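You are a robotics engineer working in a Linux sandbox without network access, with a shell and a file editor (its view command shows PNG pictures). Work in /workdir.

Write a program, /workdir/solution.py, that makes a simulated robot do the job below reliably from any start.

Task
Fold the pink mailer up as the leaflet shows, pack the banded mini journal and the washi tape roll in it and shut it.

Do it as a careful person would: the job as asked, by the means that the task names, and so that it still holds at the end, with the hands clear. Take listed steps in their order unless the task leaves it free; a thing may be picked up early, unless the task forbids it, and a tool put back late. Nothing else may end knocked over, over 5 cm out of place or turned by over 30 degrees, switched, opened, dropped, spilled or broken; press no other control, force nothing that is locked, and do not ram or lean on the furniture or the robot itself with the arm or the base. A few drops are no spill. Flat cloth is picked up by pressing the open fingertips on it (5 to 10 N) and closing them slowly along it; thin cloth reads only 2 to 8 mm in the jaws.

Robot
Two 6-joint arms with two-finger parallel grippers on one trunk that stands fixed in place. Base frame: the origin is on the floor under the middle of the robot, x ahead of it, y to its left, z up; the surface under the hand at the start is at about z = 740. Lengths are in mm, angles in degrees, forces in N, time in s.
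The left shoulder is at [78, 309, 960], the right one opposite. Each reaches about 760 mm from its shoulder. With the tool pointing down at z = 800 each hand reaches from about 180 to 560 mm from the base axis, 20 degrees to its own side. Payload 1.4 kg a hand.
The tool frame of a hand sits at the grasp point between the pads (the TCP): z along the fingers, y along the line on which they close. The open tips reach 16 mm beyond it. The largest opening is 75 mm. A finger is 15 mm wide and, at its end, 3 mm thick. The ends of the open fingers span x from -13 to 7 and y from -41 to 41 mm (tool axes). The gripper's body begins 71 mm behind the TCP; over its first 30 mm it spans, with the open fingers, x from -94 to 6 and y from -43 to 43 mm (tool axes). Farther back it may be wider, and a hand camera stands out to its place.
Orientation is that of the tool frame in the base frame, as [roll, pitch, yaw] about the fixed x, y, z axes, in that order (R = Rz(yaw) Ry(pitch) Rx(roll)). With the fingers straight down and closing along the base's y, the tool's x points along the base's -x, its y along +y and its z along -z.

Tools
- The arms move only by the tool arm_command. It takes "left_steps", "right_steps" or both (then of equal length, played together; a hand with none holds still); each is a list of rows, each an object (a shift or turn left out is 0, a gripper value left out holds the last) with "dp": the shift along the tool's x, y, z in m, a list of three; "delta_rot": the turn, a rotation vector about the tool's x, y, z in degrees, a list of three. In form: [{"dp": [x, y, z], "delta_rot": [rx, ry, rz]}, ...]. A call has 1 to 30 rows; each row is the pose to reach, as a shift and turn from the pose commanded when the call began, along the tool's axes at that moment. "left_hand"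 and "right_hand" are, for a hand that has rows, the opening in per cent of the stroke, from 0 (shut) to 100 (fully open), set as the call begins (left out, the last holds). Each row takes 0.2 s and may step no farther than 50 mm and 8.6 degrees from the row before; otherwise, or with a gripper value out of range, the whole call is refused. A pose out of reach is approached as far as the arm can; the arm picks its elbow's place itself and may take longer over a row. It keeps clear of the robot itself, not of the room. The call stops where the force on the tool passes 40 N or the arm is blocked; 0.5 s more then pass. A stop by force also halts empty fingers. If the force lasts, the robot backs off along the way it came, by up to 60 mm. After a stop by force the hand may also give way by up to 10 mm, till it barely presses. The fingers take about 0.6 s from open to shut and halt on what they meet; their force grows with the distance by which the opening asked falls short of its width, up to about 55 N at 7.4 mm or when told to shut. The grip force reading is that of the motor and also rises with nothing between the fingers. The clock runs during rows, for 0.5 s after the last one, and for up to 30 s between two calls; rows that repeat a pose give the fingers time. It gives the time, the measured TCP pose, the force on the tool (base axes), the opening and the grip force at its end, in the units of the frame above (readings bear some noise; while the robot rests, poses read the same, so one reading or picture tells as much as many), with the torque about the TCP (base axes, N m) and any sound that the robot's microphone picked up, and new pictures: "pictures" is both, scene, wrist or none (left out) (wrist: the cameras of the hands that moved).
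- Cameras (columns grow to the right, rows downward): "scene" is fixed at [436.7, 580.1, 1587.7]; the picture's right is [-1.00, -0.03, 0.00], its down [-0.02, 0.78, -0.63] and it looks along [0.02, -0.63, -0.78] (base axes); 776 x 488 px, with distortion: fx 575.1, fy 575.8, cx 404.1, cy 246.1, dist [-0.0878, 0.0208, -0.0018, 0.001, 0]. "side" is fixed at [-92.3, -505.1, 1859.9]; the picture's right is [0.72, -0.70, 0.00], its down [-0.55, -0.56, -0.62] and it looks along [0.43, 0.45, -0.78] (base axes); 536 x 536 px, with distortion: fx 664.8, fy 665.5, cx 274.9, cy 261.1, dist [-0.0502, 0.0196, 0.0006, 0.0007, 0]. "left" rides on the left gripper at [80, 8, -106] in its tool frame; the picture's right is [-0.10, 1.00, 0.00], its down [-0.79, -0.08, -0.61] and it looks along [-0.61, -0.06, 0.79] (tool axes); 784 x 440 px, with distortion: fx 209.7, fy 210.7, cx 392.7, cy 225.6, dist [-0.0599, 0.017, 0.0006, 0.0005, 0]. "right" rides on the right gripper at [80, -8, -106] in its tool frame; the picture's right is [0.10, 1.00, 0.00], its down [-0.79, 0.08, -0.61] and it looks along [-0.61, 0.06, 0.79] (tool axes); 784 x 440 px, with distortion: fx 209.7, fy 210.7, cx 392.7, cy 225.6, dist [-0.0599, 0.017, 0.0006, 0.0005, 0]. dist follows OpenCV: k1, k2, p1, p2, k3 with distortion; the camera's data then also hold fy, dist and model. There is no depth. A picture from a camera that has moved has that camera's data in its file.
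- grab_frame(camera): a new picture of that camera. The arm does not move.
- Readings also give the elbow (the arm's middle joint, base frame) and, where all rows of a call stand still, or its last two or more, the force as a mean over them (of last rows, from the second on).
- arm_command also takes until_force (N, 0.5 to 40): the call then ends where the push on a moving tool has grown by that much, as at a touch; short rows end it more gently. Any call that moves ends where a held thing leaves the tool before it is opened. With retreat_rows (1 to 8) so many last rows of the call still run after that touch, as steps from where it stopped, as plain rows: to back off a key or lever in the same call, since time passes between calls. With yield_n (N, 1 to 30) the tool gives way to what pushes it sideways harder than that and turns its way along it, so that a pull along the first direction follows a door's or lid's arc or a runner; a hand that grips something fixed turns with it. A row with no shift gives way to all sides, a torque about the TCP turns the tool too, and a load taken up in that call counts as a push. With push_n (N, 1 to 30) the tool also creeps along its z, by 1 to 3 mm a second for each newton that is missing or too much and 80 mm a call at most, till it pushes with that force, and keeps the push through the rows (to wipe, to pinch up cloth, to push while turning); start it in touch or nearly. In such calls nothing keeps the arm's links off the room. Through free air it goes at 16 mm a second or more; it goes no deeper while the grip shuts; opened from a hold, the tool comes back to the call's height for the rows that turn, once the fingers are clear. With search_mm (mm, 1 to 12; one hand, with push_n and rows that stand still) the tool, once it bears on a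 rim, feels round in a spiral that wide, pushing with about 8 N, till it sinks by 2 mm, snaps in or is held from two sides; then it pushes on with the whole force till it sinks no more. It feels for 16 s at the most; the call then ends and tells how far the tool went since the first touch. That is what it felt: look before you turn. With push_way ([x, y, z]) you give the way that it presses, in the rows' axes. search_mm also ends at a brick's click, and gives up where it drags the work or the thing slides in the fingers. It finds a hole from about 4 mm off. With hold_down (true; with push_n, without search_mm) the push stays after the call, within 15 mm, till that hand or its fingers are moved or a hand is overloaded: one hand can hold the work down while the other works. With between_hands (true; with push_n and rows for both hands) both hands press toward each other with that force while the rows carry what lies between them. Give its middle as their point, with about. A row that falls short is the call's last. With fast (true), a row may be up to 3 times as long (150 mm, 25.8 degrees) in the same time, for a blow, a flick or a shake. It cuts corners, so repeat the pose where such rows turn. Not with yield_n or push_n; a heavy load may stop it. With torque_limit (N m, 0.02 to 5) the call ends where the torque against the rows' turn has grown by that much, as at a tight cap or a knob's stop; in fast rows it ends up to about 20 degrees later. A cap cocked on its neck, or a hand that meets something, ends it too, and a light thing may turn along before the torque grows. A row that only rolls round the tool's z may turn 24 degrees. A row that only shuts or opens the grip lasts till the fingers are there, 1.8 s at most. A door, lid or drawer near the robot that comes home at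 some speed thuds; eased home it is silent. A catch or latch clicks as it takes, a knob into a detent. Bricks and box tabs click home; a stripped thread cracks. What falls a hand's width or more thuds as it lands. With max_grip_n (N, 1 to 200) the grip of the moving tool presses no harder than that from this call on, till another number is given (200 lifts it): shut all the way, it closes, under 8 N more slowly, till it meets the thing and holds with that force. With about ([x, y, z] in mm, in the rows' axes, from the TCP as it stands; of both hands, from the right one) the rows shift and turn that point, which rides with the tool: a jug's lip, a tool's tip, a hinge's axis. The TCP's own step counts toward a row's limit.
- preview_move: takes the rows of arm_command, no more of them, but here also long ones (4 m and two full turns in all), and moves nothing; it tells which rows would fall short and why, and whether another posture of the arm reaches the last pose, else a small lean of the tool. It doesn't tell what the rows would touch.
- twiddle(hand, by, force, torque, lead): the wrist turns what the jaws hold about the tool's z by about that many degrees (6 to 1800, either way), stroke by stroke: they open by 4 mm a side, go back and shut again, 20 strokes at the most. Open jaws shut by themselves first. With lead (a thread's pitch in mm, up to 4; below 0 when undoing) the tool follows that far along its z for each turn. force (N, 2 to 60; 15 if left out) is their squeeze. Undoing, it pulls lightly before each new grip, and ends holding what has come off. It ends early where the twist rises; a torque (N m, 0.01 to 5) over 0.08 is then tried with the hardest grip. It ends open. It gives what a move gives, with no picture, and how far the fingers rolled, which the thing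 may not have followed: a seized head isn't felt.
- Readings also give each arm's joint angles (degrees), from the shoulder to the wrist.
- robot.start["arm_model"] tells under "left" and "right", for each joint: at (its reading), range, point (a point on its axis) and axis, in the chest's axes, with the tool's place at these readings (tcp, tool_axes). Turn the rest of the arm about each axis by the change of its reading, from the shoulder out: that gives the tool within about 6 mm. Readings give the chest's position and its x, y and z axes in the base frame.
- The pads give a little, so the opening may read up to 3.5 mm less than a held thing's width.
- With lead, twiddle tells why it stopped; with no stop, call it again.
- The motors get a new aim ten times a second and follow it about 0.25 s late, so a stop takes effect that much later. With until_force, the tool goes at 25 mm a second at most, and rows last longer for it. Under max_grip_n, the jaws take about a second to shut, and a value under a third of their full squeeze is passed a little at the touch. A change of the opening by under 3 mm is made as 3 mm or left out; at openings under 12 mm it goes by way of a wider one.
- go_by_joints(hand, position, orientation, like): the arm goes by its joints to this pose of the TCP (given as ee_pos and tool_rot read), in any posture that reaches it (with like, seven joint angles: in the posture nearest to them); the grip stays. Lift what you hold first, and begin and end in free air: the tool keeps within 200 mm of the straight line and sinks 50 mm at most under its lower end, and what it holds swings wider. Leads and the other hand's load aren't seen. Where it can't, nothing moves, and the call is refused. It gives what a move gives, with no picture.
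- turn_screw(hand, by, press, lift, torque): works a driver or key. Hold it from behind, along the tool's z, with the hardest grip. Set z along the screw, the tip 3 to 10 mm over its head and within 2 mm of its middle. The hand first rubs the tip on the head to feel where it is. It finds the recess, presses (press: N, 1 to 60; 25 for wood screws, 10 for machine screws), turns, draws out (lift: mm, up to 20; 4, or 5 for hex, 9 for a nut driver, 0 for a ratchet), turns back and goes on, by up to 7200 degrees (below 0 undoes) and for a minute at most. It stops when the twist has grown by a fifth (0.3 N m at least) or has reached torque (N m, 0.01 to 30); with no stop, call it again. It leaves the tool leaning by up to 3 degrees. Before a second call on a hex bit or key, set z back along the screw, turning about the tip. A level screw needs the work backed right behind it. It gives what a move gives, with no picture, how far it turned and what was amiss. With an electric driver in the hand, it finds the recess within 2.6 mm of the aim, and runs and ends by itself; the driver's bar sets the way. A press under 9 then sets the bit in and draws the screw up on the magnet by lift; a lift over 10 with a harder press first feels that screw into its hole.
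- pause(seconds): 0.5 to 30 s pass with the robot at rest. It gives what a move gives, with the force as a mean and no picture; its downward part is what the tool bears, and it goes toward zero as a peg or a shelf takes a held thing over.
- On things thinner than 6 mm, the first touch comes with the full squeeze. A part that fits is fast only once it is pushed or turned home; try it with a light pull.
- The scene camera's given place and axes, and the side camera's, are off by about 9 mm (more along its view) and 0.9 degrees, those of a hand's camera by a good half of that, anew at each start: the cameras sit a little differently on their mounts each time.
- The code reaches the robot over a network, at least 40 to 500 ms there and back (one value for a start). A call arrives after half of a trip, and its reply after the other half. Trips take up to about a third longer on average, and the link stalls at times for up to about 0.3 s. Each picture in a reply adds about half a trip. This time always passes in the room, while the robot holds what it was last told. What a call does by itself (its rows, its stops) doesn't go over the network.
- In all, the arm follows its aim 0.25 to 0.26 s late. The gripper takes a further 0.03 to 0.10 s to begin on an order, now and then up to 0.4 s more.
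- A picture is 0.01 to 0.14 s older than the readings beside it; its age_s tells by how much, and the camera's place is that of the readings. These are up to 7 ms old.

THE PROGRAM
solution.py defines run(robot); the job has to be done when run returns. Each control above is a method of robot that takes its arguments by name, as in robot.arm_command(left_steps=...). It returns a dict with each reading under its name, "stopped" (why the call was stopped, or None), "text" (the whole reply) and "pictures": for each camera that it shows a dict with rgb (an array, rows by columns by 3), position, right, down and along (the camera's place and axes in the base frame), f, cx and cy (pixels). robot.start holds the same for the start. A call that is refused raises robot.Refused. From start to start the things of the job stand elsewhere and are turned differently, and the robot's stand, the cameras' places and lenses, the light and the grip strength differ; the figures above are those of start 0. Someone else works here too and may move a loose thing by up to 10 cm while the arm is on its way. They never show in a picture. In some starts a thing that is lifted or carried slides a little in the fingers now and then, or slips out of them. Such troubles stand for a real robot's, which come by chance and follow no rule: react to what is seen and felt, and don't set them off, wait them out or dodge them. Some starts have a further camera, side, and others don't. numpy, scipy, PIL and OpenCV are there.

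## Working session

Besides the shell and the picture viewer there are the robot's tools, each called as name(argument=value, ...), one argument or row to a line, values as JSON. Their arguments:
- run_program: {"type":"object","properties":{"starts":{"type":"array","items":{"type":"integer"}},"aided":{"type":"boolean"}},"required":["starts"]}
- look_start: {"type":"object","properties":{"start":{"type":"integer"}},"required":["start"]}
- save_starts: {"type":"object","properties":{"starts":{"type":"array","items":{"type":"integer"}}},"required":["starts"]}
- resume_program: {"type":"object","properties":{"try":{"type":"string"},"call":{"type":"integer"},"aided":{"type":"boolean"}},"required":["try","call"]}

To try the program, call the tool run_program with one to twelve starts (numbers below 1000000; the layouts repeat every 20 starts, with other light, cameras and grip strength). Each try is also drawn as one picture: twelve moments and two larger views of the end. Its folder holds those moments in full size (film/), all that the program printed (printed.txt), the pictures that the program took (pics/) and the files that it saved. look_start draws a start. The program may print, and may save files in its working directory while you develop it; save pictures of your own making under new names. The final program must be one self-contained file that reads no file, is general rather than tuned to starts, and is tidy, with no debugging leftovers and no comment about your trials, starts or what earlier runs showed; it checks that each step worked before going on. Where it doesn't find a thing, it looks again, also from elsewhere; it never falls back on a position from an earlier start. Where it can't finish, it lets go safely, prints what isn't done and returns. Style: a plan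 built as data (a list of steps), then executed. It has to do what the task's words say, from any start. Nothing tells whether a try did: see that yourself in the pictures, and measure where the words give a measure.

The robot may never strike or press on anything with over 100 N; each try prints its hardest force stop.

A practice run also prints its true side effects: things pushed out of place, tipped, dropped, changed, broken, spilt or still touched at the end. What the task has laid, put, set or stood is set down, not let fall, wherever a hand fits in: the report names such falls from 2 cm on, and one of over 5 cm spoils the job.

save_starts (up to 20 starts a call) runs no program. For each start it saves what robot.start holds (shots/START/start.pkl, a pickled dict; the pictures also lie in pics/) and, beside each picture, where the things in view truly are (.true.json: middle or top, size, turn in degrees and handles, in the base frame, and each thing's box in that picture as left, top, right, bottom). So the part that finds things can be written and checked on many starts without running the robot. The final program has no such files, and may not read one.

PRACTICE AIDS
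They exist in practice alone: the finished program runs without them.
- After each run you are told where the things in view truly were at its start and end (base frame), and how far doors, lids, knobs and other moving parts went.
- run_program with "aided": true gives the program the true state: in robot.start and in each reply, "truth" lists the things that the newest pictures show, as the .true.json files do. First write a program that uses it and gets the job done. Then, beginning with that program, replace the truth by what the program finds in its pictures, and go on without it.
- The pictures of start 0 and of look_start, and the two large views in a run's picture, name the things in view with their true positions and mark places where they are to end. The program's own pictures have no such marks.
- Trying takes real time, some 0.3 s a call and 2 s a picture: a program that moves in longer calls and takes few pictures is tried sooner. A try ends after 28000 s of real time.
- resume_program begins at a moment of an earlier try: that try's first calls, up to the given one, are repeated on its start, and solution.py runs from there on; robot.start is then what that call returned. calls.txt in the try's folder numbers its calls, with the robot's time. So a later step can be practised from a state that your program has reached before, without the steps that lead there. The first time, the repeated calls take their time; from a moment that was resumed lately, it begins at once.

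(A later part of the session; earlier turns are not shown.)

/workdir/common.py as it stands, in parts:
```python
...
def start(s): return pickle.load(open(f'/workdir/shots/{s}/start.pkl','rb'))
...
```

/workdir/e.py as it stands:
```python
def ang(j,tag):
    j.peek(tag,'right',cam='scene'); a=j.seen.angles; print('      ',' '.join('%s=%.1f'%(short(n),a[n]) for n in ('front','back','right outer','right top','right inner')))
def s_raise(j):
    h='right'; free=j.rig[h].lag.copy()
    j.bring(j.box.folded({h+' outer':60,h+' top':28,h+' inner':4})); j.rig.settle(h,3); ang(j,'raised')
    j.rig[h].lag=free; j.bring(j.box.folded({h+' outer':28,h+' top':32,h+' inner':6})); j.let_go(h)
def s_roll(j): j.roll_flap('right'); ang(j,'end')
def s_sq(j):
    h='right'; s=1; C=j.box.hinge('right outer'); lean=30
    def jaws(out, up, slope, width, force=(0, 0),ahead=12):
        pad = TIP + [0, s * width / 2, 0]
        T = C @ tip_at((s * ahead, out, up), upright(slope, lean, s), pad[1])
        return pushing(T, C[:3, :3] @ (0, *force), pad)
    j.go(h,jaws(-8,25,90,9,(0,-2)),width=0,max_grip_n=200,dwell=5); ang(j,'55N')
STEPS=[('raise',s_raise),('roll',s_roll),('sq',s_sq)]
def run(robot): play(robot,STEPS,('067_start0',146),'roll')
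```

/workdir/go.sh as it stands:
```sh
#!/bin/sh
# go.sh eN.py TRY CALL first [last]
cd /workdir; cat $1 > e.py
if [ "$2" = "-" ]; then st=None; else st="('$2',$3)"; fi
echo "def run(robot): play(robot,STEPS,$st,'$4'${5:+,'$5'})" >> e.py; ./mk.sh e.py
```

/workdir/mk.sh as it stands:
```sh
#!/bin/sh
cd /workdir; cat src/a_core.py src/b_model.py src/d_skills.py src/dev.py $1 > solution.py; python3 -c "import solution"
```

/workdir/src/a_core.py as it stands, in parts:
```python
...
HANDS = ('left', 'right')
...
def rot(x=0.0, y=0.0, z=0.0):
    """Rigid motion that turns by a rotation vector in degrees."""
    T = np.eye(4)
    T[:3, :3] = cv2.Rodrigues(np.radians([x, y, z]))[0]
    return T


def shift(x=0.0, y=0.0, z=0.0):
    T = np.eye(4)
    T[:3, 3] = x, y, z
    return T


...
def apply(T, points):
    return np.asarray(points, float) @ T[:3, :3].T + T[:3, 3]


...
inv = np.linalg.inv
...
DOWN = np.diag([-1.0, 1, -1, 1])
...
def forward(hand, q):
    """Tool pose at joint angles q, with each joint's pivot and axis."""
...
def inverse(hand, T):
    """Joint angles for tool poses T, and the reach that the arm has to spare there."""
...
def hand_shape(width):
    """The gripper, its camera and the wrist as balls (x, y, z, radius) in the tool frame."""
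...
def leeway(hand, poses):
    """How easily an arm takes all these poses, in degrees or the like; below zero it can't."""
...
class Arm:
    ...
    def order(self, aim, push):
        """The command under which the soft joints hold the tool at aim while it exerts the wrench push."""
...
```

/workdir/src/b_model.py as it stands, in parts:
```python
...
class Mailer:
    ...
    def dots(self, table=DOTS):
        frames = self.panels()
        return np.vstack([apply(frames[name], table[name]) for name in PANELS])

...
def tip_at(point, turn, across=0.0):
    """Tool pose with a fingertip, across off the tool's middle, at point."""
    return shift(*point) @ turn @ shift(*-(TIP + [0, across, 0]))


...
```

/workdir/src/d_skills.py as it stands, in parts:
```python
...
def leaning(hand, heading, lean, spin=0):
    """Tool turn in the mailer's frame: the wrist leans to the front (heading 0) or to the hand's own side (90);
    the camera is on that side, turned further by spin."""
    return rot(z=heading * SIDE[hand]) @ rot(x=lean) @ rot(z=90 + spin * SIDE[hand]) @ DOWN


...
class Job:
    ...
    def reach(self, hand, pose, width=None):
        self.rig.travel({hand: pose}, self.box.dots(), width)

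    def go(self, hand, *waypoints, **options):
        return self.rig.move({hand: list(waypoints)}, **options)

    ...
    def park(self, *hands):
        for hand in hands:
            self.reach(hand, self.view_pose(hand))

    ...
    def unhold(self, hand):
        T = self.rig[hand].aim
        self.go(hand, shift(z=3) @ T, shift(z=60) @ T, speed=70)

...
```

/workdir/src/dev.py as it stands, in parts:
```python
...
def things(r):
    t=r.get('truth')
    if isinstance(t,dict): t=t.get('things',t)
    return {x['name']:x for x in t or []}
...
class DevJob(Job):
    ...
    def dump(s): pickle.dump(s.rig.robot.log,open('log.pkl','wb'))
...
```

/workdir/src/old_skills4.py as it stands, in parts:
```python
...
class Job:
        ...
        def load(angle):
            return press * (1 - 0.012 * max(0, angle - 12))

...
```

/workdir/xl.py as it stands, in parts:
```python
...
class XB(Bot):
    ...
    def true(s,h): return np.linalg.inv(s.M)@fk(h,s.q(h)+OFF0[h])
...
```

resume_program(
  try="067_start0",
  call=146,
  aided=true,
)

```text
start 0: the program ran to its end; ended at 372 s after 25 calls; force stops 0; side effects: mailer is still touched; mailer right side is still touched; mailer right inner is still touched; picture: runs/068_start0/film.png
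truly, at the start (base frame, mm): pink mailer middle [390.0, 70.0, 741.0], turned -108.0 degrees; banded mini journal middle [508.0, -229.0, 752.0], turned -5.0 degrees; pink mailer inside top [394.0, 69.0, 743.0], turned -108.0 degrees; washi tape roll middle [495.0, -323.0, 752.0], turned 171.0 degrees; order board middle [503.0, -269.0, 742.0], turned -9.0 degrees; pink mailer right inner wall middle [333.0, -102.0, 741.0], turned to -0.0 degrees (shut 90.0, open 0.0); pink mailer right wall top middle [343.0, -72.0, 741.0], turned to -0.0 degrees (shut 90.0, open 0.0); pink mailer right back ear middle [431.0, -57.0, 741.0], turned to 0.0 degrees (shut 90.0, open 0.0); pink mailer right outer wall middle [353.0, -42.0, 741.0], turned to -0.0 degrees (shut 90.0, open 0.0); pink mailer right lid wing middle [511.0, -73.0, 741.0], turned to 0.0 degrees (shut 90.0, open 0.0); pink mailer right front ear middle [281.0, -7.0, 741.0], turned to -0.0 degrees (shut 90.0, open 0.0); pink mailer left front ear middle [349.0, 197.0, 741.0], turned to -0.0 degrees (shut 90.0, open 0.0); pink mailer back wall middle [467.0, 45.0, 741.0], turned to -0.0 degrees (shut 90.0, open 0.0); pink mailer left inner wall middle [447.0, 242.0, 741.0], turned to -0.0 degrees (shut 90.0, open 0.0); pink mailer lid middle [542.0, 20.0, 741.0], turned to -0.0 degrees (shut 90.0, open 0.0); pink mailer left wall top middle [437.0, 212.0, 741.0], turned to -0.0 degrees (shut 90.0, open 0.0)
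truly, at the end (base frame, mm): pink mailer middle [362.0, 203.0, 741.0], turned -92.0 degrees; banded mini journal middle [508.0, -229.0, 752.0], turned -5.0 degrees; pink mailer inside top [366.0, 203.0, 743.0], turned -92.0 degrees; washi tape roll middle [495.0, -323.0, 752.0], turned 171.0 degrees; pink mailer right inner wall middle [360.0, 125.0, 776.0], turned to 123.5 degrees (shut 90.0, open 0.0); pink mailer right wall top middle [360.0, 118.0, 802.0], turned to 47.6 degrees (shut 90.0, open 0.0); pink mailer right outer wall middle [359.0, 115.0, 771.0], turned to 90.4 degrees (shut 90.0, open 0.0); pink mailer right front ear middle [322.0, 120.0, 774.0], turned to 89.9 degrees (shut 90.0, open 0.0); pink mailer front wall middle [303.0, 205.0, 769.0], turned to 74.4 degrees (shut 90.0, open 0.0); pink mailer right back ear middle [399.0, 117.0, 775.0], turned to 89.9 degrees (shut 90.0, open 0.0); pink mailer back wall middle [423.0, 201.0, 769.0], turned to 71.1 degrees (shut 90.0, open 0.0); pink mailer left front ear middle [305.0, 312.0, 768.0], turned to -4.4 degrees (shut 90.0, open 0.0); pink mailer left outer wall middle [366.0, 321.0, 742.0], turned to 0.6 degrees (shut 90.0, open 0.0); pink mailer right lid wing middle [446.0, 102.0, 844.0], turned to 0.1 degrees (shut 90.0, open 0.0); pink mailer left back ear middle [430.0, 308.0, 766.0], turned to -9.6 degrees (shut 90.0, open 0.0); pink mailer left wall top middle [367.0, 353.0, 742.0], turned to 0.5 degrees (shut 90.0, open 0.0)
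truly, parts that move: pink mailer right inner wall turns from 90 (shut) to 0 (open) degrees: -0 at the start, -0 to 123.5 on the way, 123.5 at the end; pink mailer right wall top turns from 90 (shut) to 0 (open) degrees: -0 at the start, -0 to 73.5 on the way, 47.6 at the end; pink mailer right back ear turns from 90 (shut) to 0 (open) degrees: 0 at the start, 0 to 120.1 on the way, 89.9 at the end; pink mailer right outer wall turns from 90 (shut) to 0 (open) degrees: -0 at the start, -0 to 97.1 on the way, 90.4 at the end; pink mailer right lid wing turns from 90 (shut) to 0 (open) degrees: 0 at the start, 0 to 0.1 on the way, 0.1 at the end; pink mailer right front ear turns from 90 (shut) to 0 (open) degrees: -0 at the start, -0 to 122 on the way, 89.9 at the end; pink mailer left front ear turns from 90 (shut) to 0 (open) degrees: -0 at the start, -4.5 to -0 on the way, -4.4 at the end; pink mailer back wall turns from 90 (shut) to 0 (open) degrees: -0 at the start, -0 to 71.3 on the way, 71.1 at the end
152 roll ro=54 rt=48 ri=17 | err [-4.   3.7 10.3] F [ 2.1 -1.6 -2.5] w 48.1
154 roll ro=86 rt=55 ri=19 | err [-4.2  2.3  6.4] F [ 3.1 -0.2  1.8] w 48.1
156 roll ro=87 rt=74 ri=24 | err [ 1.4  1.4 -0.5] F [0.1 0.7 0.5] w 48.1
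158 roll rfe=104 rbe=112 ro=92 rt=70 ri=29 | err [1.1 1.2 5.4] F [-0.5 -0.   4.5] w 48.1
160 roll back=71 rfe=119 rbe=120 ro=96 rt=63 ri=42 | err [-4.1  2.2  7.8] F [ 4.8 -3.2  5. ] w 48.1
162 roll back=71 rfe=122 rbe=116 ro=97 rt=37 ri=79 | err [-8.7  4.  12.7] F [ 4.9 -2.6  9.2] w 38.6
164 roll rfe=119 rbe=114 ro=97 rt~28 ri=91 | err [-14.4   3.   16.9] F [ 0.6 -0.7  8.5] w 36.0
166 roll rfe=113 rbe=109 ro=96 rt~13 ri=109 | err [-16.7   3.6  15.8] F [ 2.5 -2.7 10.4] w 33.3
167 end back=71 rt~44 ri=111 | err [-16.7   3.6  15.8] F [ 2.5 -2.7 10.4] w 33.3
       front=73.7 back=70.6 ro=90.1 rt=43.7 ri=111.3
168 look back=71 rt~42 ri=114
MARK 168 roll
    [362 203 -92   0   0  -1] front=74 back=71 lfe=-4 lbe=-10 li=44 rfe=89 rbe=89 ro=90 rt=42 ri=114
170 55N rt=47 ri=124 | err [-2.9  2.5  2.3] F [ 1.3 -2.1  9.2] w 12.2
       front=74.2 back=71.0 ro=90.4 rt=47.3 ri=123.5
171 look rt=48 ri=124
MARK 171 sq
    [362 203 -92   0   0  -1] front=74 back=71 lfe=-4 lbe=-10 li=44 rfe=90 rbe=90 ro=90 rt=48 ri=124
```

```bash
cd /workdir; cat vis0.py; cat a2b.py; cat common.py; python3 -c "
import pickle;D=pickle.load(open('D2.pkl','rb'));print(type(D),len(D))"
```

```text
def project(cam,P):
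    d=(np.asarray(P,float)-cam['T'][:3,3])@cam['T'][:3,:3]
    z=np.maximum(d[...,2],1e-3); x=d[...,0]/z; y=d[...,1]/z
    k1,k2,p1,p2,k3=cam['dist']; r2=np.minimum(x*x+y*y,6.0); g=1+k1*r2+k2*r2*r2+k3*r2**3
    return np.stack([cam['f']*(x*g+2*p1*x*y+p2*(r2+2*x*x))+cam['cx'],cam['fy']*(y*g+p1*(r2+2*y*y)+2*p2*x*y)+cam['cy']],-1)
def camera(p):
    c=dict(p); R=np.array([p['right'],p['down'],p['along']],float).T; U,_,V=np.linalg.svd(R); c['T']=pose(p['position'],U@V); return c
def rays(cam,uv):
    uv=np.asarray(uv,float); K=np.array([[cam['f'],0,cam['cx']],[0,cam['fy'],cam['cy']],[0,0,1]])
    n=cv2.undistortPointsIter(uv.reshape(-1,1,2),K,np.asarray(cam['dist'],float),None,None,(3,30,1e-7)).reshape(-1,2)
    return np.c_[n,np.ones(len(n))]@cam['T'][:3,:3].T
def pinkness(rgb):
    f=np.log(rgb.astype(np.float32)+8); return f[...,0]*0.6+f[...,2]*0.4-f[...,1]
HALF=[(0,-99),(7,-102),(10,-109),(85,-109),(85,-107.5),(107,-106),(133,-91),(133,-58),(130,-55),(130,-53),(146,-53),(148,-49),(153,-49),(210,-45.5),(210,-8.5),(210,8.5),(210,45.5),(153,49),(148,49),(146,53),(130,53),(130,55),(133,58),(133,91),(107,106),(85,107.5),(85,109.5),(77,109.5),(77,113),(90,116),(105,126),(118,142),(126.5,155),(126.5,185),(77,202),(77,209.5),(73,209.5),(73,241),(70.3,251),(63,258.3),(53,261),(0,261)]
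def outline(step=4):
    H=np.array(HALF,float); O=np.vstack([H,(H*[-1,1])[-2:0:-1]]); P=[];N=[];I=[]
    for i in range(len(O)):
        a,b=O[i],O[(i+1)%len(O)]; L=np.linalg.norm(b-a)
        if L<9 or (abs(a[0])==210 and abs(a[1])<9 and abs(b[1])<9): continue
        n=max(1,int((L-5)/step)); t=(b-a)/L
        for k in range(n): P.append(a+t*(2.5+(L-5)*(k+.5)/n)); N.append([t[1],-t[0]]); I.append(i)
    return np.array(P),np.array(N),np.array(I)
def fit_flat(cam,M,radii=(30,16,8,4,3,3),th=1.0):
    """returns camera pose in the mailer frame"""
    pk=cv2.GaussianBlur(pinkness(cam['rgb']),(0,0),0.8); lum=cam['rgb'].astype(np.float32).mean(2); H,W=pk.shape
    P2,N2,I=outline(); c=dict(cam); c['T']=np.linalg.inv(M)@cam['T']; T0=c['T'].copy()
    P=np.c_[P2,np.full(len(P2),th)]; Tn=np.c_[-N2[:,1],N2[:,0],N2[:,0]*0]
    for r in radii:
        uv=project(c,P); t=project(c,P+Tn*.5)-uv; t/=np.linalg.norm(t,axis=1)[:,None]+1e-9; n=np.c_[t[:,1],-t[:,0]]
        n*=np.sign(np.sum(n*(project(c,P+np.c_[N2,N2[:,0]*0])-uv),1))[:,None]
        s=np.arange(-r-3,r+3.1,0.5); G=(uv[:,None]+s[None,:,None]*n[:,None]).astype(np.float32)
        pr=cv2.remap(pk,G[...,0],G[...,1],cv2.INTER_LINEAR); lu=cv2.remap(lum,G[...,0],G[...,1],cv2.INTER_LINEAR)
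        g=pr[:,4:-8]-pr[:,8:-4]; g*=(lu[:,:-12]>0.45*np.median(lu))&(lu[:,12:]>0.45*np.median(lu)); ss=s[6:-6]
        k=np.argmax(g*(1-0.3*(ss/r)**2),1); i=np.arange(len(k)); k=np.clip(k,2,len(ss)-3)
        a,b,d=g[i,k-2],g[i,k],g[i,k+2]; off=ss[k]+np.clip(0.5*(a-d)/np.minimum(a-2*b+d,-1e-6),-1,1)
        ok=(b>0.06)&(uv[:,0]>4)&(uv[:,0]<W-4)&(uv[:,1]>4)&(uv[:,1]<H-4)&(((P-c['T'][:3,3])@c['T'][:3,2])>20)
        tgt=uv+off[:,None]*n
        for it in range(4):
            u=project(c,P); e=np.sum((tgt-u)*n,1); J=[]
            for j in range(6):
                d=np.zeros(6); d[j]=0.01; c2=dict(c); c2['T']=pose(c['T'][:3,3]+d[:3],rv(d[3:])@c['T'][:3,:3]); J.append(np.sum((project(c2,P)-u)*n,1)/0.01)
            J=np.array(J).T; w=ok/(1+(e/max(0.6,r/6))**2)
            pri=np.diag([1/15.]*3+[1/3.]*3)**2*max(1,r/3)**2; x=np.r_[c['T'][:3,3]-T0[:3,3],logr(c['T'][:3,:3]@T0[:3,:3].T)]
            A=J.T@(w[:,None]*J)+pri; d=np.linalg.solve(A,J.T@(w*e)-pri@x); c['T']=pose(c['T'][:3,3]+d[:3],rv(d[3:])@c['T'][:3,:3])
    return c['T'],dict(n=int((ok&(abs(e)<1)).sum()),rms=np.median(abs(e[ok])),uv=u,tgt=tgt,ok=ok,e=e,I=I,P=P,cov=np.linalg.inv(A),nn=n,N2=N2)
def mailer_T(t): return pose([t['centre'][0],t['centre'][1],740],rv([0,0,t['yaw']]))
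exec(open('lib0.py').read())
from scipy.optimize import least_squares
D=pickle.load(open('D2.pkl','rb'))
def grav(h,q):
    T,J,ps=fk(h,q,True); ax=J[3:].T
    # point masses: upper arm, forearm, wrist, hand
    ms=[(1.24,(ps[1]+ps[2])/2,1),(0.85,(ps[2]+ps[3])/2,2),(0.46,ps[4],3),(0.35,ps[5],4),(0.6,(T@[-44,0,-90,1])[:3],5)]
    return np.array([sum(np.cross((p-ps[i])/1000,[0,0,-9.81*m])@ax[i] for m,p,l in ms if l>=i) for i in range(6)])
np.set_printoptions(precision=2)
for mode in ('off','off+comp','off+comp+back','off+trk'):
  for h in ('left','right'):
    d=[x for x in D if x[0]==h][:13 if h=='right' else 16]; G=[grav(h,x[1]) for x in d]; X0=np.mean([x[4] for x in d],0)
    dq=[x[1]-ik(h,x[6],x[1])[0] for x in d]
    def res(v,pr=True):
        out=[]; Mx=pose([v[18],v[19],0],np.eye(3))@pose([390,70,740],rv([0,0,v[20]]))@pose([-390,-70,-740],np.eye(3))
        for x,g,e in zip(d,G,dq):
            q=x[1]+v[:6]
            if 'comp' in mode: q=q+v[6:12]*g
            if 'back' in mode: q=q+v[21:27]*np.tanh(g/0.05)
            if 'trk' in mode: q=q+v[21:27]*e+v[6:12]*g
            T=fk(h,q)@np.linalg.inv(fk(h,x[1]))@x[2]; T=T@pose(v[12:15],rv(v[15:18]))
            O=Mx@x[3]@np.linalg.inv(x[4])
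            out+=[(O-T)[:3,3],3*logr(O[:3,:3]@T[:3,:3].T)]
        o=np.concatenate(out)
        return np.r_[o,v[:6]/3,v[6:12]/2,v[12:15]/5,v[15:18]/1,v[18:21]/0.3,v[21:]/2] if pr else o.reshape(-1,6)
    s=least_squares(res,np.zeros(27)); r=res(s.x,False)
    print(mode,h,'rms',r.std(0)/[1,1,1,3,3,3],'\n  off',s.x[:6],'comp',s.x[6:12],'he',s.x[12:18],'M',s.x[18:21],'b',s.x[21:])
print(np.array(G).round(2)[:4]); print(np.array(dq).round(2))
import json,pickle,numpy as np,cv2
def truth(s):
    T={}
    for c in ('scene','side','left','right'):
        try:
            for t in json.load(open(f'/workdir/shots/{s}/pics/000_{c}.true.json'))['things']: T[t['name']]=t
        except FileNotFoundError: pass
    return T
def start(s): return pickle.load(open(f'/workdir/shots/{s}/start.pkl','rb'))
def project(p,P):
    P=np.asarray(P,float); d=P-np.asarray(p['position'])
    z=d@np.asarray(p['along']); x=d@np.asarray(p['right'])/z; y=d@np.asarray(p['down'])/z
    k1,k2,p1,p2,k3=p['dist']; r2=x*x+y*y; g=1+k1*r2+k2*r2*r2+k3*r2**3
    xd=x*g+2*p1*x*y+p2*(r2+2*x*x); yd=y*g+p1*(r2+2*y*y)+2*p2*x*y
    return np.stack([p['f']*xd+p['cx'],p['fy']*yd+p['cy']],-1)
<class 'list'> 32
```

```bash
cd /workdir; ls runs/048_start0/pics runs/055_start0/pics | grep -v scene | head -20; cat runs/068_start0/pics/$(ls runs/068_start0/pics | grep json | head -1); echo; python3 -c "
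import json,glob
f=sorted(glob.glob('shots/0/pics/*right.true.json'))[0]; d=json.load(open(f)); print(json.dumps(d)[:1500])"; cat mont.py
```

```text
runs/048_start0/pics:

runs/055_start0/pics:
045_right.json
045_right.png
{"position": [436.7, 580.1, 1587.7], "right": [-0.9997, -0.0252, 0.0], "down": [-0.0197, 0.7794, -0.6263], "along": [0.0158, -0.6261, -0.7796], "f": 575.1, "cx": 404.1, "cy": 246.1, "fy": 575.8, "dist": [-0.0878, 0.0208, -0.0018, 0.001, 0], "model": "radial", "age_s": 0.094}
{"time_s": 0.0, "things": [{"name": "pink mailer", "centre": [390.0, 70.0, 741.0], "size": [176.0, 103.0, 3.0], "yaw": -108.0, "tilt": 0, "foot_top_z": [740.0, 743.0], "box": [512, 107, 641, 212]}, {"name": "banded mini journal", "centre": [508.0, -229.0, 752.0], "size": [53.0, 74.0, 16.0], "yaw": -5.0, "tilt": 0, "foot_top_z": [744.0, 760.0], "box": [363, 198, 409, 233]}, {"name": "pink mailer inside", "top": [394.0, 69.0, 743.0], "size": [132.0, 76.0], "yaw": -108.0}, {"name": "washi tape roll", "centre": [495.0, -323.0, 752.0], "size": [42.0, 42.0, 16.0], "yaw": 171.0, "tilt": 0, "foot_top_z": [744.0, 760.0], "box": [318, 191, 345, 216]}, {"name": "order board", "centre": [503.0, -269.0, 742.0], "size": [100.0, 180.0, 4.0], "yaw": -9.0, "tilt": 0, "foot_top_z": [740.0, 744.0], "box": [312, 171, 421, 239]}, {"name": "pink mailer right inner wall", "centre": [333.0, -102.0, 741.0], "handles": [[327.0, -122.0, 741.0]], "moves": "turns", "axis": [-0.95, 0.31, 0.0], "pivot": [342.0, -75.0, 741.0], "now": -0.0, "shut_open": [90.0, 0.0], "box": [451, 67, 529, 156]}, {"name": "pink mailer right wall top", "centre": [343.0, -72.0, 741.0], "moves": "turns", "axis": [-0.95, 0.31, 0.0], "pivot": [344.0, -69.0, 741.0], "now": -0.0, "shut_open": [90.0, 0.0], "box": [480, 88, 532, 158]}, {"name":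 "pink mailer right back ear", "centre": [431.0, -57.0, 741.0], "handles": [[422.0, -72.0, 741.0]], "moves": "turns", "axis": [-0.95, 0.31, 0.0], "pivot": [441.0, -36.0, 741.0], "now": 0.0, "shut
import sys,cv2,numpy as np,glob
out=sys.argv[1]; cols=int(sys.argv[2]); W=int(sys.argv[3]); fs=sys.argv[4:]
ims=[]
for f in fs:
    crop=None
    if '@' in f: f,c=f.split('@'); crop=list(map(int,c.split(',')))
    im=cv2.imread(f)
    if crop: im=im[crop[1]:crop[3],crop[0]:crop[2]]
    im=cv2.resize(im,(W,int(im.shape[0]*W/im.shape[1])),interpolation=cv2.INTER_AREA if W<im.shape[1] else cv2.INTER_CUBIC)
    cv2.putText(im,f.split('/')[-1][:-4],(4,14),0,0.5,(0,255,255),1); ims.append(im)
rows=[]
for i in range(0,len(ims),cols):
    g=ims[i:i+cols]; H=max(x.shape[0] for x in g)
    r=np.hstack([np.pad(x,((0,H-x.shape[0]),(0,0),(0,0))) for x in g]); rows.append(np.pad(r,((0,0),(0,cols*W-r.shape[1]),(0,0))))
cv2.imwrite(out,np.vstack(rows))
```

```bash
cd /workdir; cat > e23.py <<'E'
def s_pics(j):
    for c in ('left','right','side','scene'): j.rig.robot.grab_frame(camera=c)
    j.park('right'); j.unhold('left'); j.park('left')
    for c in ('left','right','side','scene'): j.rig.robot.grab_frame(camera=c)
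STEPS=[('pics',s_pics)]
E
./go.sh e23.py 067_start0 146 pics
```

```text
(no output)
```

resume_program(
  try="067_start0",
  call=146,
  aided=true,
)

```text
start 0: the program ran to its end; ended at 356 s after 12 calls; force stops 0; side effects: none; picture: runs/069_start0/film.png
truly, at the start (base frame, mm): pink mailer middle [390.0, 70.0, 741.0], turned -108.0 degrees; banded mini journal middle [508.0, -229.0, 752.0], turned -5.0 degrees; pink mailer inside top [394.0, 69.0, 743.0], turned -108.0 degrees; washi tape roll middle [495.0, -323.0, 752.0], turned 171.0 degrees; order board middle [503.0, -269.0, 742.0], turned -9.0 degrees; pink mailer right inner wall middle [333.0, -102.0, 741.0], turned to -0.0 degrees (shut 90.0, open 0.0); pink mailer right wall top middle [343.0, -72.0, 741.0], turned to -0.0 degrees (shut 90.0, open 0.0); pink mailer right back ear middle [431.0, -57.0, 741.0], turned to 0.0 degrees (shut 90.0, open 0.0); pink mailer right outer wall middle [353.0, -42.0, 741.0], turned to -0.0 degrees (shut 90.0, open 0.0); pink mailer right lid wing middle [511.0, -73.0, 741.0], turned to 0.0 degrees (shut 90.0, open 0.0); pink mailer right front ear middle [281.0, -7.0, 741.0], turned to -0.0 degrees (shut 90.0, open 0.0); pink mailer left front ear middle [349.0, 197.0, 741.0], turned to -0.0 degrees (shut 90.0, open 0.0); pink mailer back wall middle [467.0, 45.0, 741.0], turned to -0.0 degrees (shut 90.0, open 0.0); pink mailer left inner wall middle [447.0, 242.0, 741.0], turned to -0.0 degrees (shut 90.0, open 0.0); pink mailer lid middle [542.0, 20.0, 741.0], turned to -0.0 degrees (shut 90.0, open 0.0); pink mailer left wall top middle [437.0, 212.0, 741.0], turned to -0.0 degrees (shut 90.0, open 0.0)
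truly, at the end (base frame, mm): pink mailer middle [362.0, 203.0, 741.0], turned -92.0 degrees; banded mini journal middle [508.0, -229.0, 752.0], turned -5.0 degrees; pink mailer inside top [366.0, 203.0, 743.0], turned -92.0 degrees; washi tape roll middle [495.0, -323.0, 752.0], turned 171.0 degrees; pink mailer right inner wall middle [357.0, 48.0, 797.0], turned to 11.1 degrees (shut 90.0, open 0.0); pink mailer left inner wall middle [368.0, 376.0, 762.0], turned to 44.2 degrees (shut 90.0, open 0.0); pink mailer left lid wing middle [458.0, 298.0, 842.0], turned to -0.0 degrees (shut 90.0, open 0.0); pink mailer right wall top middle [357.0, 61.0, 769.0], turned to 31.2 degrees (shut 90.0, open 0.0); pink mailer right lid wing middle [451.0, 102.0, 842.0], turned to 0.1 degrees (shut 90.0, open 0.0); pink mailer left wall top middle [367.0, 353.0, 742.0], turned to 0.5 degrees (shut 90.0, open 0.0); pink mailer left front ear middle [306.0, 313.0, 768.0], turned to -4.5 degrees (shut 90.0, open 0.0); pink mailer right outer wall middle [358.0, 89.0, 754.0], turned to 24.7 degrees (shut 90.0, open 0.0); pink mailer left back ear middle [431.0, 308.0, 766.0], turned to -9.6 degrees (shut 90.0, open 0.0); pink mailer right front ear middle [323.0, 122.0, 774.0], turned to 95.2 degrees (shut 90.0, open 0.0); pink mailer left outer wall middle [366.0, 321.0, 742.0], turned to 0.6 degrees (shut 90.0, open 0.0); pink mailer right back ear middle [401.0, 121.0, 775.0], turned to 100.6 degrees (shut 90.0, open 0.0)
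truly, parts that move: pink mailer right inner wall turns from 90 (shut) to 0 (open) degrees: -0 at the start, -0 to 11.1 on the way, 11.1 at the end; pink mailer right wall top turns from 90 (shut) to 0 (open) degrees: -0 at the start, -0 to 31.2 on the way, 31.2 at the end; pink mailer right back ear turns from 90 (shut) to 0 (open) degrees: 0 at the start, 0 to 100.6 on the way, 100.6 at the end; pink mailer right outer wall turns from 90 (shut) to 0 (open) degrees: -0 at the start, -0 to 24.7 on the way, 24.7 at the end; pink mailer right lid wing turns from 90 (shut) to 0 (open) degrees: 0 at the start, 0 to 0.1 on the way, 0.1 at the end; pink mailer right front ear turns from 90 (shut) to 0 (open) degrees: -0 at the start, -0 to 95.2 on the way, 95.2 at the end; pink mailer left front ear turns from 90 (shut) to 0 (open) degrees: -0 at the start, -4.5 to -0 on the way, -4.5 at the end; pink mailer back wall turns from 90 (shut) to 0 (open) degrees: -0 at the start, -0 to 68.1 on the way, 68.1 at the end
158 look 
MARK 158 pics
    [362 203 -92   0   0  -1] front=75 back=68 lfe=-4 lbe=-10 li=44 rfe=95 rbe=101 ro=25 rt=31 ri=11
```

```bash
cd /workdir; ls runs/069_start0/pics/*.png; P=runs/069_start0/pics; python3 mont.py v/a.png 2 784 $(ls $P/*left.png $P/*right.png) $(ls $P/*scene.png | tail -1)@330,200,680,420 $(ls $P/*side.png | tail -1)
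```

```text
runs/069_start0/pics/179_scene.png
runs/069_start0/pics/180_left.png
runs/069_start0/pics/181_right.png
runs/069_start0/pics/182_side.png
runs/069_start0/pics/183_scene.png
runs/069_start0/pics/187_left.png
runs/069_start0/pics/188_right.png
runs/069_start0/pics/189_side.png
runs/069_start0/pics/190_scene.png
runs/069_start0/pics/191_scene.png
```

View /workdir/v/a.png

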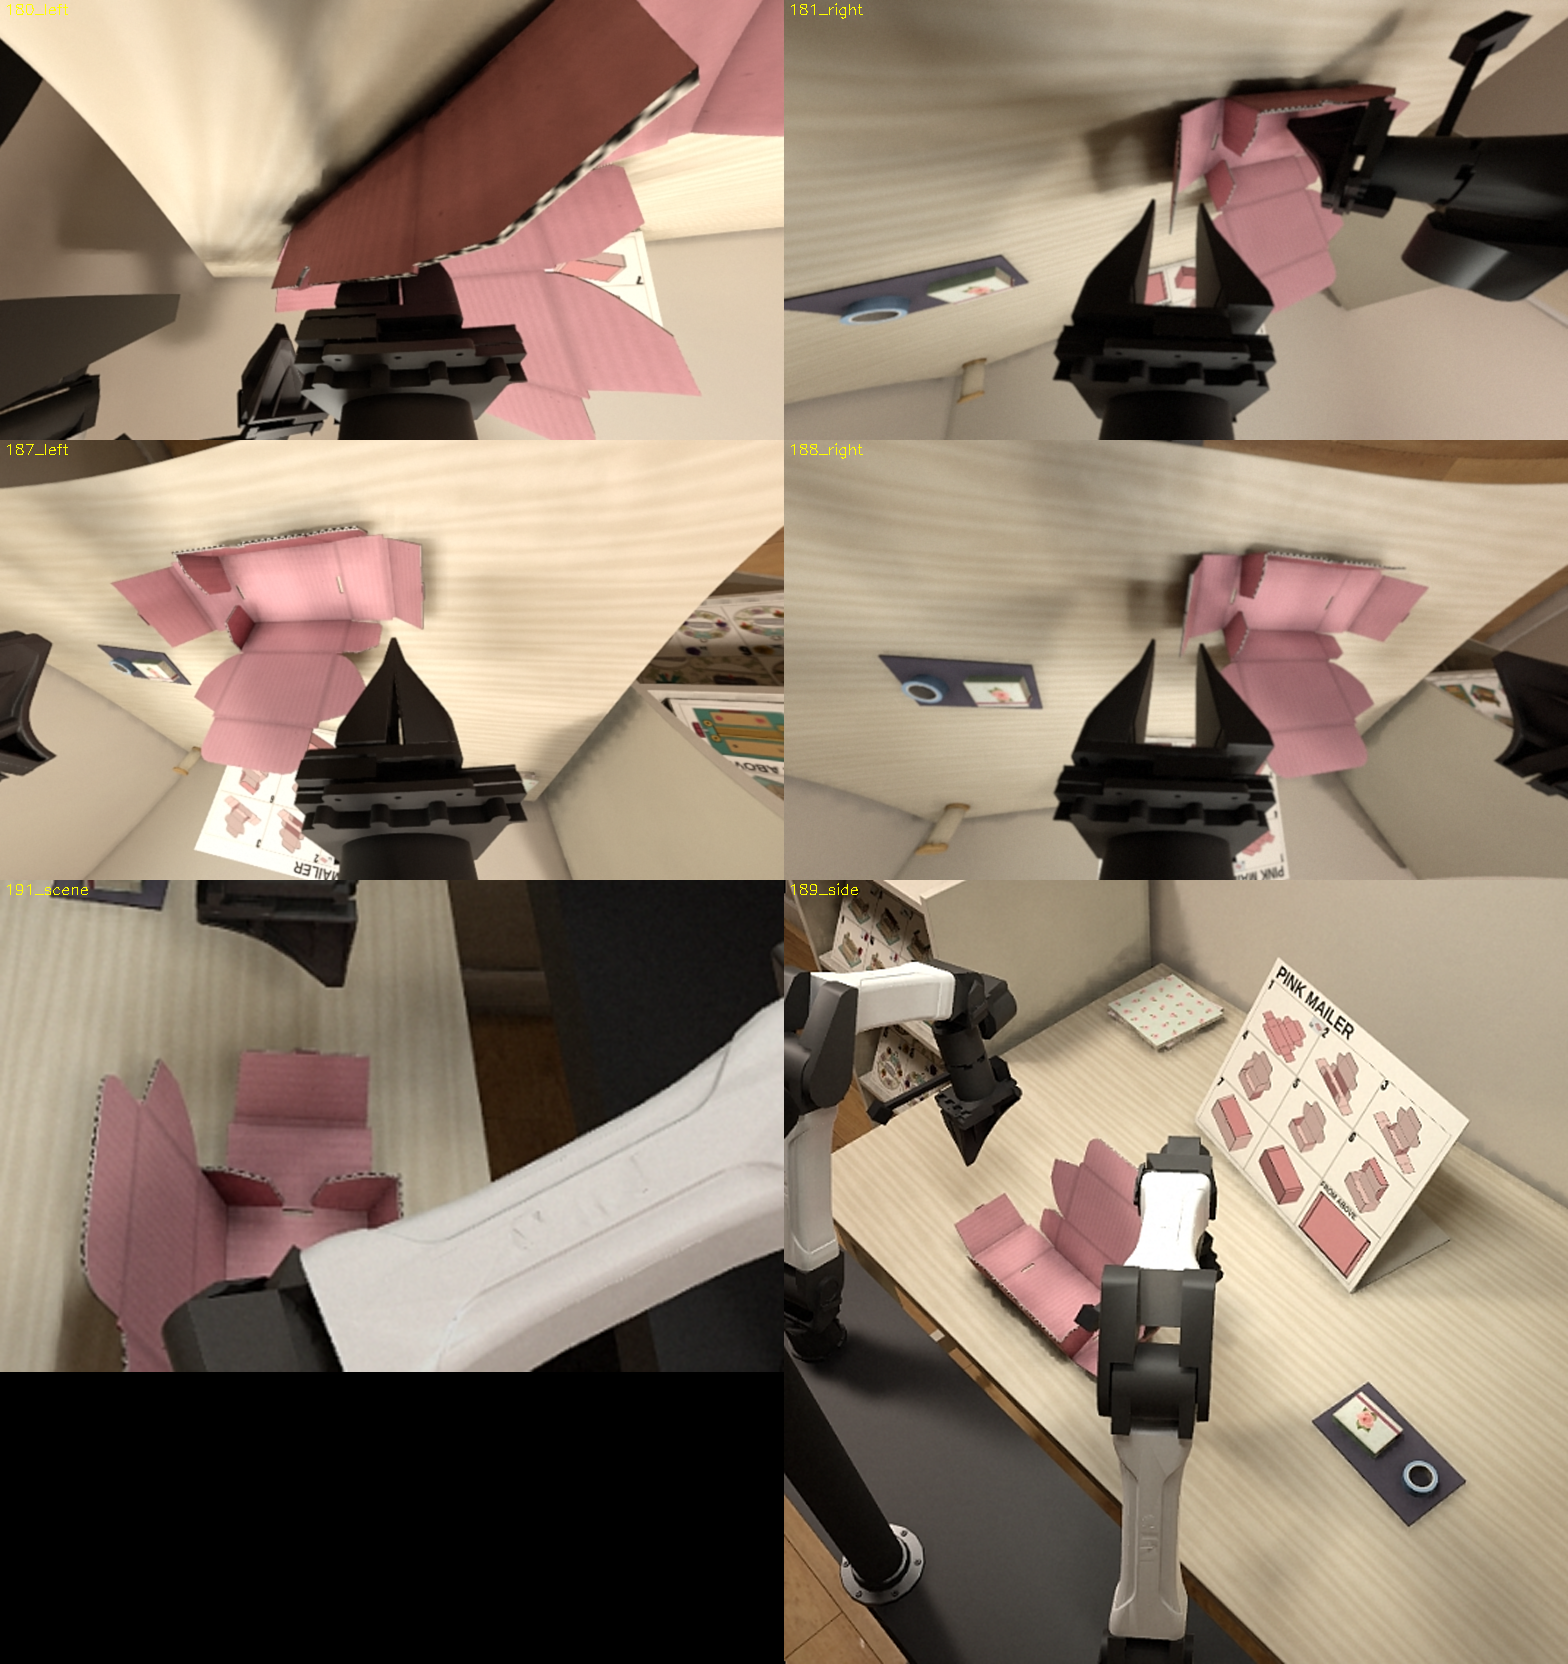

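```bash
cd /workdir; cat > e24.py <<'E'
def run(robot):
    j=DevJob(robot); rng=np.random.default_rng(1); out=[]
    for h in HANDS: j.rig[h].zero=np.zeros(6); j.rig[h].aim=j.rig[h].pose
    eye={}
    for h in HANDS:
        p=robot.start['pictures'][h]; C=shift(*p['position']); C[:3,:3]=np.array([p['right'],p['down'],p['along']]).T; eye[h]=inv(j.rig[h].reading)@C
    D=j.box.dots()[::7]; home={h:j.rig[h].aim for h in HANDS}
    home['right']=shift(330,-330,900)@DOWN; j.reach('right',home['right'])
    for h in HANDS:
        poses=[]
        while len(poses)<36:
            p=[rng.uniform(270,470),rng.uniform(-60,330) if h=='left' else rng.uniform(-120,240),rng.uniform(790,900)]
            T=tip_at(p,rot(z=-93)@leaning(h,rng.uniform(-10,130),rng.uniform(0,58),rng.uniform(-130,60)))
            if leeway(h,[T])<6: continue
            b=hand_shape(75); 
            if (apply(T,b[:,:3])[:,2]-b[:,3]).min()<785: continue
            c=apply(inv(T@eye[h]),D); u=c[:,:2]/np.maximum(c[:,2:],1); ok=(c[:,2]>30)&(abs(u[:,0])<1.8)&(abs(u[:,1])<1)&~((abs(u[:,0])<.55)&(u[:,1]>0))
            if ok.mean()>0.62: poses.append(T)
        qs=[inverse(h,T)[0] for T in poses]; order=[]; q=j.rig[h].q
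        left=list(range(len(poses)))
        while left:
            k=min(left,key=lambda k:np.abs(qs[k]-q).max()); left.remove(k); order.append(k); q=qs[k]
        for n,k in enumerate(order):
            ways=[None] if n%6 else [None,1,-1]
            for w in ways:
                try:
                    if w: j.go(h,forward(h,qs[k]+w*np.array([3,-2,-2,5,5,6]))[0],poses[k],dwell=1)
                    else: j.reach(h,poses[k],75 if n%3 else 20); j.go(h,poses[k],dwell=1)
                except Trouble as e: print(e); continue
                r=j.rig.robot.grab_frame(camera=h); a=j.rig[h]
                out.append(dict(hand=h,q=a.q,reading=a.reading,command=a.command,width=a.width,force=a.force,torque=a.torque,pic=r['pictures'][h],way=w,joints=j.rig.reply[h+'_joint angles']))
        j.reach(h,shift(z=0)@home[h] if h=='right' else shift(250,480,900)@DOWN)
    pickle.dump((things(robot.start)['pink mailer'],out),open('cal.pkl','wb')); print(len(out))
E
./mk.sh e24.py
```

```text
(no output)
```

run_program(
  starts=[0,13],
  aided=true,
)

```text
start 0: the program ran to its end; ended at 365 s after 268 calls; force stops 0; side effects: none; picture: runs/070_start0/film.png
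truly, at the start (base frame, mm): pink mailer middle [390.0, 70.0, 741.0], turned -108.0 degrees; banded mini journal middle [508.0, -229.0, 752.0], turned -5.0 degrees; pink mailer inside top [394.0, 69.0, 743.0], turned -108.0 degrees; washi tape roll middle [495.0, -323.0, 752.0], turned 171.0 degrees; order board middle [503.0, -269.0, 742.0], turned -9.0 degrees; pink mailer right inner wall middle [333.0, -102.0, 741.0], turned to -0.0 degrees (shut 90.0, open 0.0); pink mailer right wall top middle [343.0, -72.0, 741.0], turned to -0.0 degrees (shut 90.0, open 0.0); pink mailer right back ear middle [431.0, -57.0, 741.0], turned to 0.0 degrees (shut 90.0, open 0.0); pink mailer right outer wall middle [353.0, -42.0, 741.0], turned to -0.0 degrees (shut 90.0, open 0.0); pink mailer right lid wing middle [511.0, -73.0, 741.0], turned to 0.0 degrees (shut 90.0, open 0.0); pink mailer right front ear middle [281.0, -7.0, 741.0], turned to -0.0 degrees (shut 90.0, open 0.0); pink mailer left front ear middle [349.0, 197.0, 741.0], turned to -0.0 degrees (shut 90.0, open 0.0); pink mailer back wall middle [467.0, 45.0, 741.0], turned to -0.0 degrees (shut 90.0, open 0.0); pink mailer left inner wall middle [447.0, 242.0, 741.0], turned to -0.0 degrees (shut 90.0, open 0.0); pink mailer lid middle [542.0, 20.0, 741.0], turned to -0.0 degrees (shut 90.0, open 0.0); pink mailer left wall top middle [437.0, 212.0, 741.0], turned to -0.0 degrees (shut 90.0, open 0.0)
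truly, at the end (base frame, mm): pink mailer middle [390.0, 70.0, 741.0], turned -108.0 degrees; banded mini journal middle [508.0, -229.0, 752.0], turned -5.0 degrees; pink mailer inside top [394.0, 69.0, 743.0], turned -108.0 degrees; washi tape roll middle [495.0, -323.0, 752.0], turned 171.0 degrees; order board middle [503.0, -269.0, 742.0], turned -9.0 degrees; pink mailer right inner wall middle [333.0, -102.0, 741.0], turned to -0.0 degrees (shut 90.0, open 0.0); pink mailer right wall top middle [343.0, -72.0, 741.0], turned to -0.0 degrees (shut 90.0, open 0.0); pink mailer right outer wall middle [353.0, -42.0, 741.0], turned to -0.0 degrees (shut 90.0, open 0.0); pink mailer right back ear middle [431.0, -57.0, 741.0], turned to 0.0 degrees (shut 90.0, open 0.0); pink mailer left front ear middle [349.0, 197.0, 741.0], turned to -0.0 degrees (shut 90.0, open 0.0); pink mailer left inner wall middle [447.0, 242.0, 741.0], turned to -0.0 degrees (shut 90.0, open 0.0); pink mailer right lid wing middle [511.0, -73.0, 741.0], turned to 0.0 degrees (shut 90.0, open 0.0); pink mailer left wall top middle [437.0, 212.0, 741.0], turned to -0.0 degrees (shut 90.0, open 0.0); pink mailer right front ear middle [281.0, -7.0, 741.0], turned to -0.0 degrees (shut 90.0, open 0.0); pink mailer left outer wall middle [427.0, 181.0, 741.0], turned to -0.0 degrees (shut 90.0, open 0.0); pink mailer front wall middle [314.0, 95.0, 741.0], turned to 0.0 degrees (shut 90.0, open 0.0)
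truly, parts that move: pink mailer right inner wall turns from 90 (shut) to 0 (open) degrees: -0 at the start, -0 to -0 on the way, -0 at the end; pink mailer right wall top turns from 90 (shut) to 0 (open) degrees: -0 at the start, -0 to -0 on the way, -0 at the end; pink mailer right back ear turns from 90 (shut) to 0 (open) degrees: 0 at the start, 0 to 0 on the way, 0 at the end; pink mailer right outer wall turns from 90 (shut) to 0 (open) degrees: -0 at the start, -0 to -0 on the way, -0 at the end; pink mailer right lid wing turns from 90 (shut) to 0 (open) degrees: 0 at the start, 0 to 0 on the way, 0 at the end; pink mailer right front ear turns from 90 (shut) to 0 (open) degrees: -0 at the start, -0 to -0 on the way, -0 at the end; pink mailer left front ear turns from 90 (shut) to 0 (open) degrees: -0 at the start, -0 to -0 on the way, -0 at the end; pink mailer back wall turns from 90 (shut) to 0 (open) degrees: -0 at the start, -0 to -0 on the way, -0 at the end
96

start 13: the program ran to its end; ended at 291 s after 267 calls; force stops 0; side effects: none; picture: runs/070_start13/film.png
truly, at the start (base frame, mm): pink mailer middle [341.0, 152.0, 741.0], turned -84.0 degrees; banded mini journal middle [378.0, -201.0, 752.0], turned -91.0 degrees; pink mailer inside top [345.0, 152.0, 743.0], turned -84.0 degrees; washi tape roll middle [283.0, -193.0, 752.0], turned 85.0 degrees; pink mailer front wall middle [261.0, 144.0, 741.0], turned to 0.0 degrees (shut 90.0, open 0.0); order board middle [338.0, -198.0, 742.0], turned -95.0 degrees; pink mailer right front ear middle [273.0, 37.0, 741.0], turned to -0.0 degrees (shut 90.0, open 0.0); pink mailer right outer wall middle [352.0, 35.0, 741.0], turned to -0.0 degrees (shut 90.0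, open 0.0); pink mailer right wall top middle [355.0, 3.0, 741.0], turned to -0.0 degrees (shut 90.0, open 0.0); pink mailer right inner wall middle [359.0, -29.0, 741.0], turned to -0.0 degrees (shut 90.0, open 0.0); pink mailer back wall middle [421.0, 160.0, 741.0], turned to -0.0 degrees (shut 90.0, open 0.0); pink mailer right back ear middle [430.0, 53.0, 741.0], turned to 0.0 degrees (shut 90.0, open 0.0); pink mailer left front ear middle [251.0, 251.0, 741.0], turned to -0.0 degrees (shut 90.0, open 0.0); pink mailer left outer wall middle [329.0, 269.0, 741.0], turned to -0.0 degrees (shut 90.0, open 0.0); pink mailer left back ear middle [409.0, 266.0, 741.0], turned to 0.0 degrees (shut 90.0, open 0.0); pink mailer left wall top middle [326.0, 301.0, 741.0], turned to -0.0 degrees (shut 90.0, open 0.0)
truly, at the end (base frame, mm): pink mailer middle [341.0, 152.0, 741.0], turned -84.0 degrees; banded mini journal middle [378.0, -201.0, 752.0], turned -91.0 degrees; pink mailer inside top [345.0, 152.0, 743.0], turned -84.0 degrees; washi tape roll middle [283.0, -193.0, 752.0], turned 85.0 degrees; order board middle [338.0, -198.0, 742.0], turned -95.0 degrees; pink mailer left inner wall middle [323.0, 332.0, 741.0], turned to -0.0 degrees (shut 90.0, open 0.0); pink mailer left wall top middle [326.0, 301.0, 741.0], turned to -0.0 degrees (shut 90.0, open 0.0); pink mailer left outer wall middle [329.0, 269.0, 741.0], turned to -0.0 degrees (shut 90.0, open 0.0); pink mailer left front ear middle [251.0, 251.0, 741.0], turned to -0.0 degrees (shut 90.0, open 0.0); pink mailer left back ear middle [409.0, 266.0, 741.0], turned to 0.0 degrees (shut 90.0, open 0.0); pink mailer right inner wall middle [359.0, -29.0, 741.0], turned to -0.0 degrees (shut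 90.0, open 0.0); pink mailer right wall top middle [355.0, 3.0, 741.0], turned to -0.0 degrees (shut 90.0, open 0.0); pink mailer left lid wing middle [490.0, 265.0, 741.0], turned to 0.0 degrees (shut 90.0, open 0.0); pink mailer front wall middle [261.0, 144.0, 741.0], turned to 0.0 degrees (shut 90.0, open 0.0); pink mailer right outer wall middle [352.0, 35.0, 741.0], turned to -0.0 degrees (shut 90.0, open 0.0); pink mailer right front ear middle [273.0, 37.0, 741.0], turned to -0.0 degrees (shut 90.0, open 0.0)
truly, parts that move: pink mailer front wall turns from 90 (shut) to 0 (open) degrees: 0 at the start, 0 to 0 on the way, 0 at the end; pink mailer right front ear turns from 90 (shut) to 0 (open) degrees: -0 at the start, -0 to -0 on the way, -0 at the end; pink mailer right outer wall turns from 90 (shut) to 0 (open) degrees: -0 at the start, -0 to -0 on the way, -0 at the end; pink mailer right wall top turns from 90 (shut) to 0 (open) degrees: -0 at the start, -0 to -0 on the way, -0 at the end; pink mailer right inner wall turns from 90 (shut) to 0 (open) degrees: -0 at the start, -0 to -0 on the way, -0 at the end; pink mailer back wall turns from 90 (shut) to 0 (open) degrees: -0 at the start, -0 to -0 on the way, -0 at the end; pink mailer right back ear turns from 90 (shut) to 0 (open) degrees: 0 at the start, 0 to 0 on the way, 0 at the end; pink mailer left front ear turns from 90 (shut) to 0 (open) degrees: -0 at the start, -0 to -0 on the way, -0 at the end
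96
```

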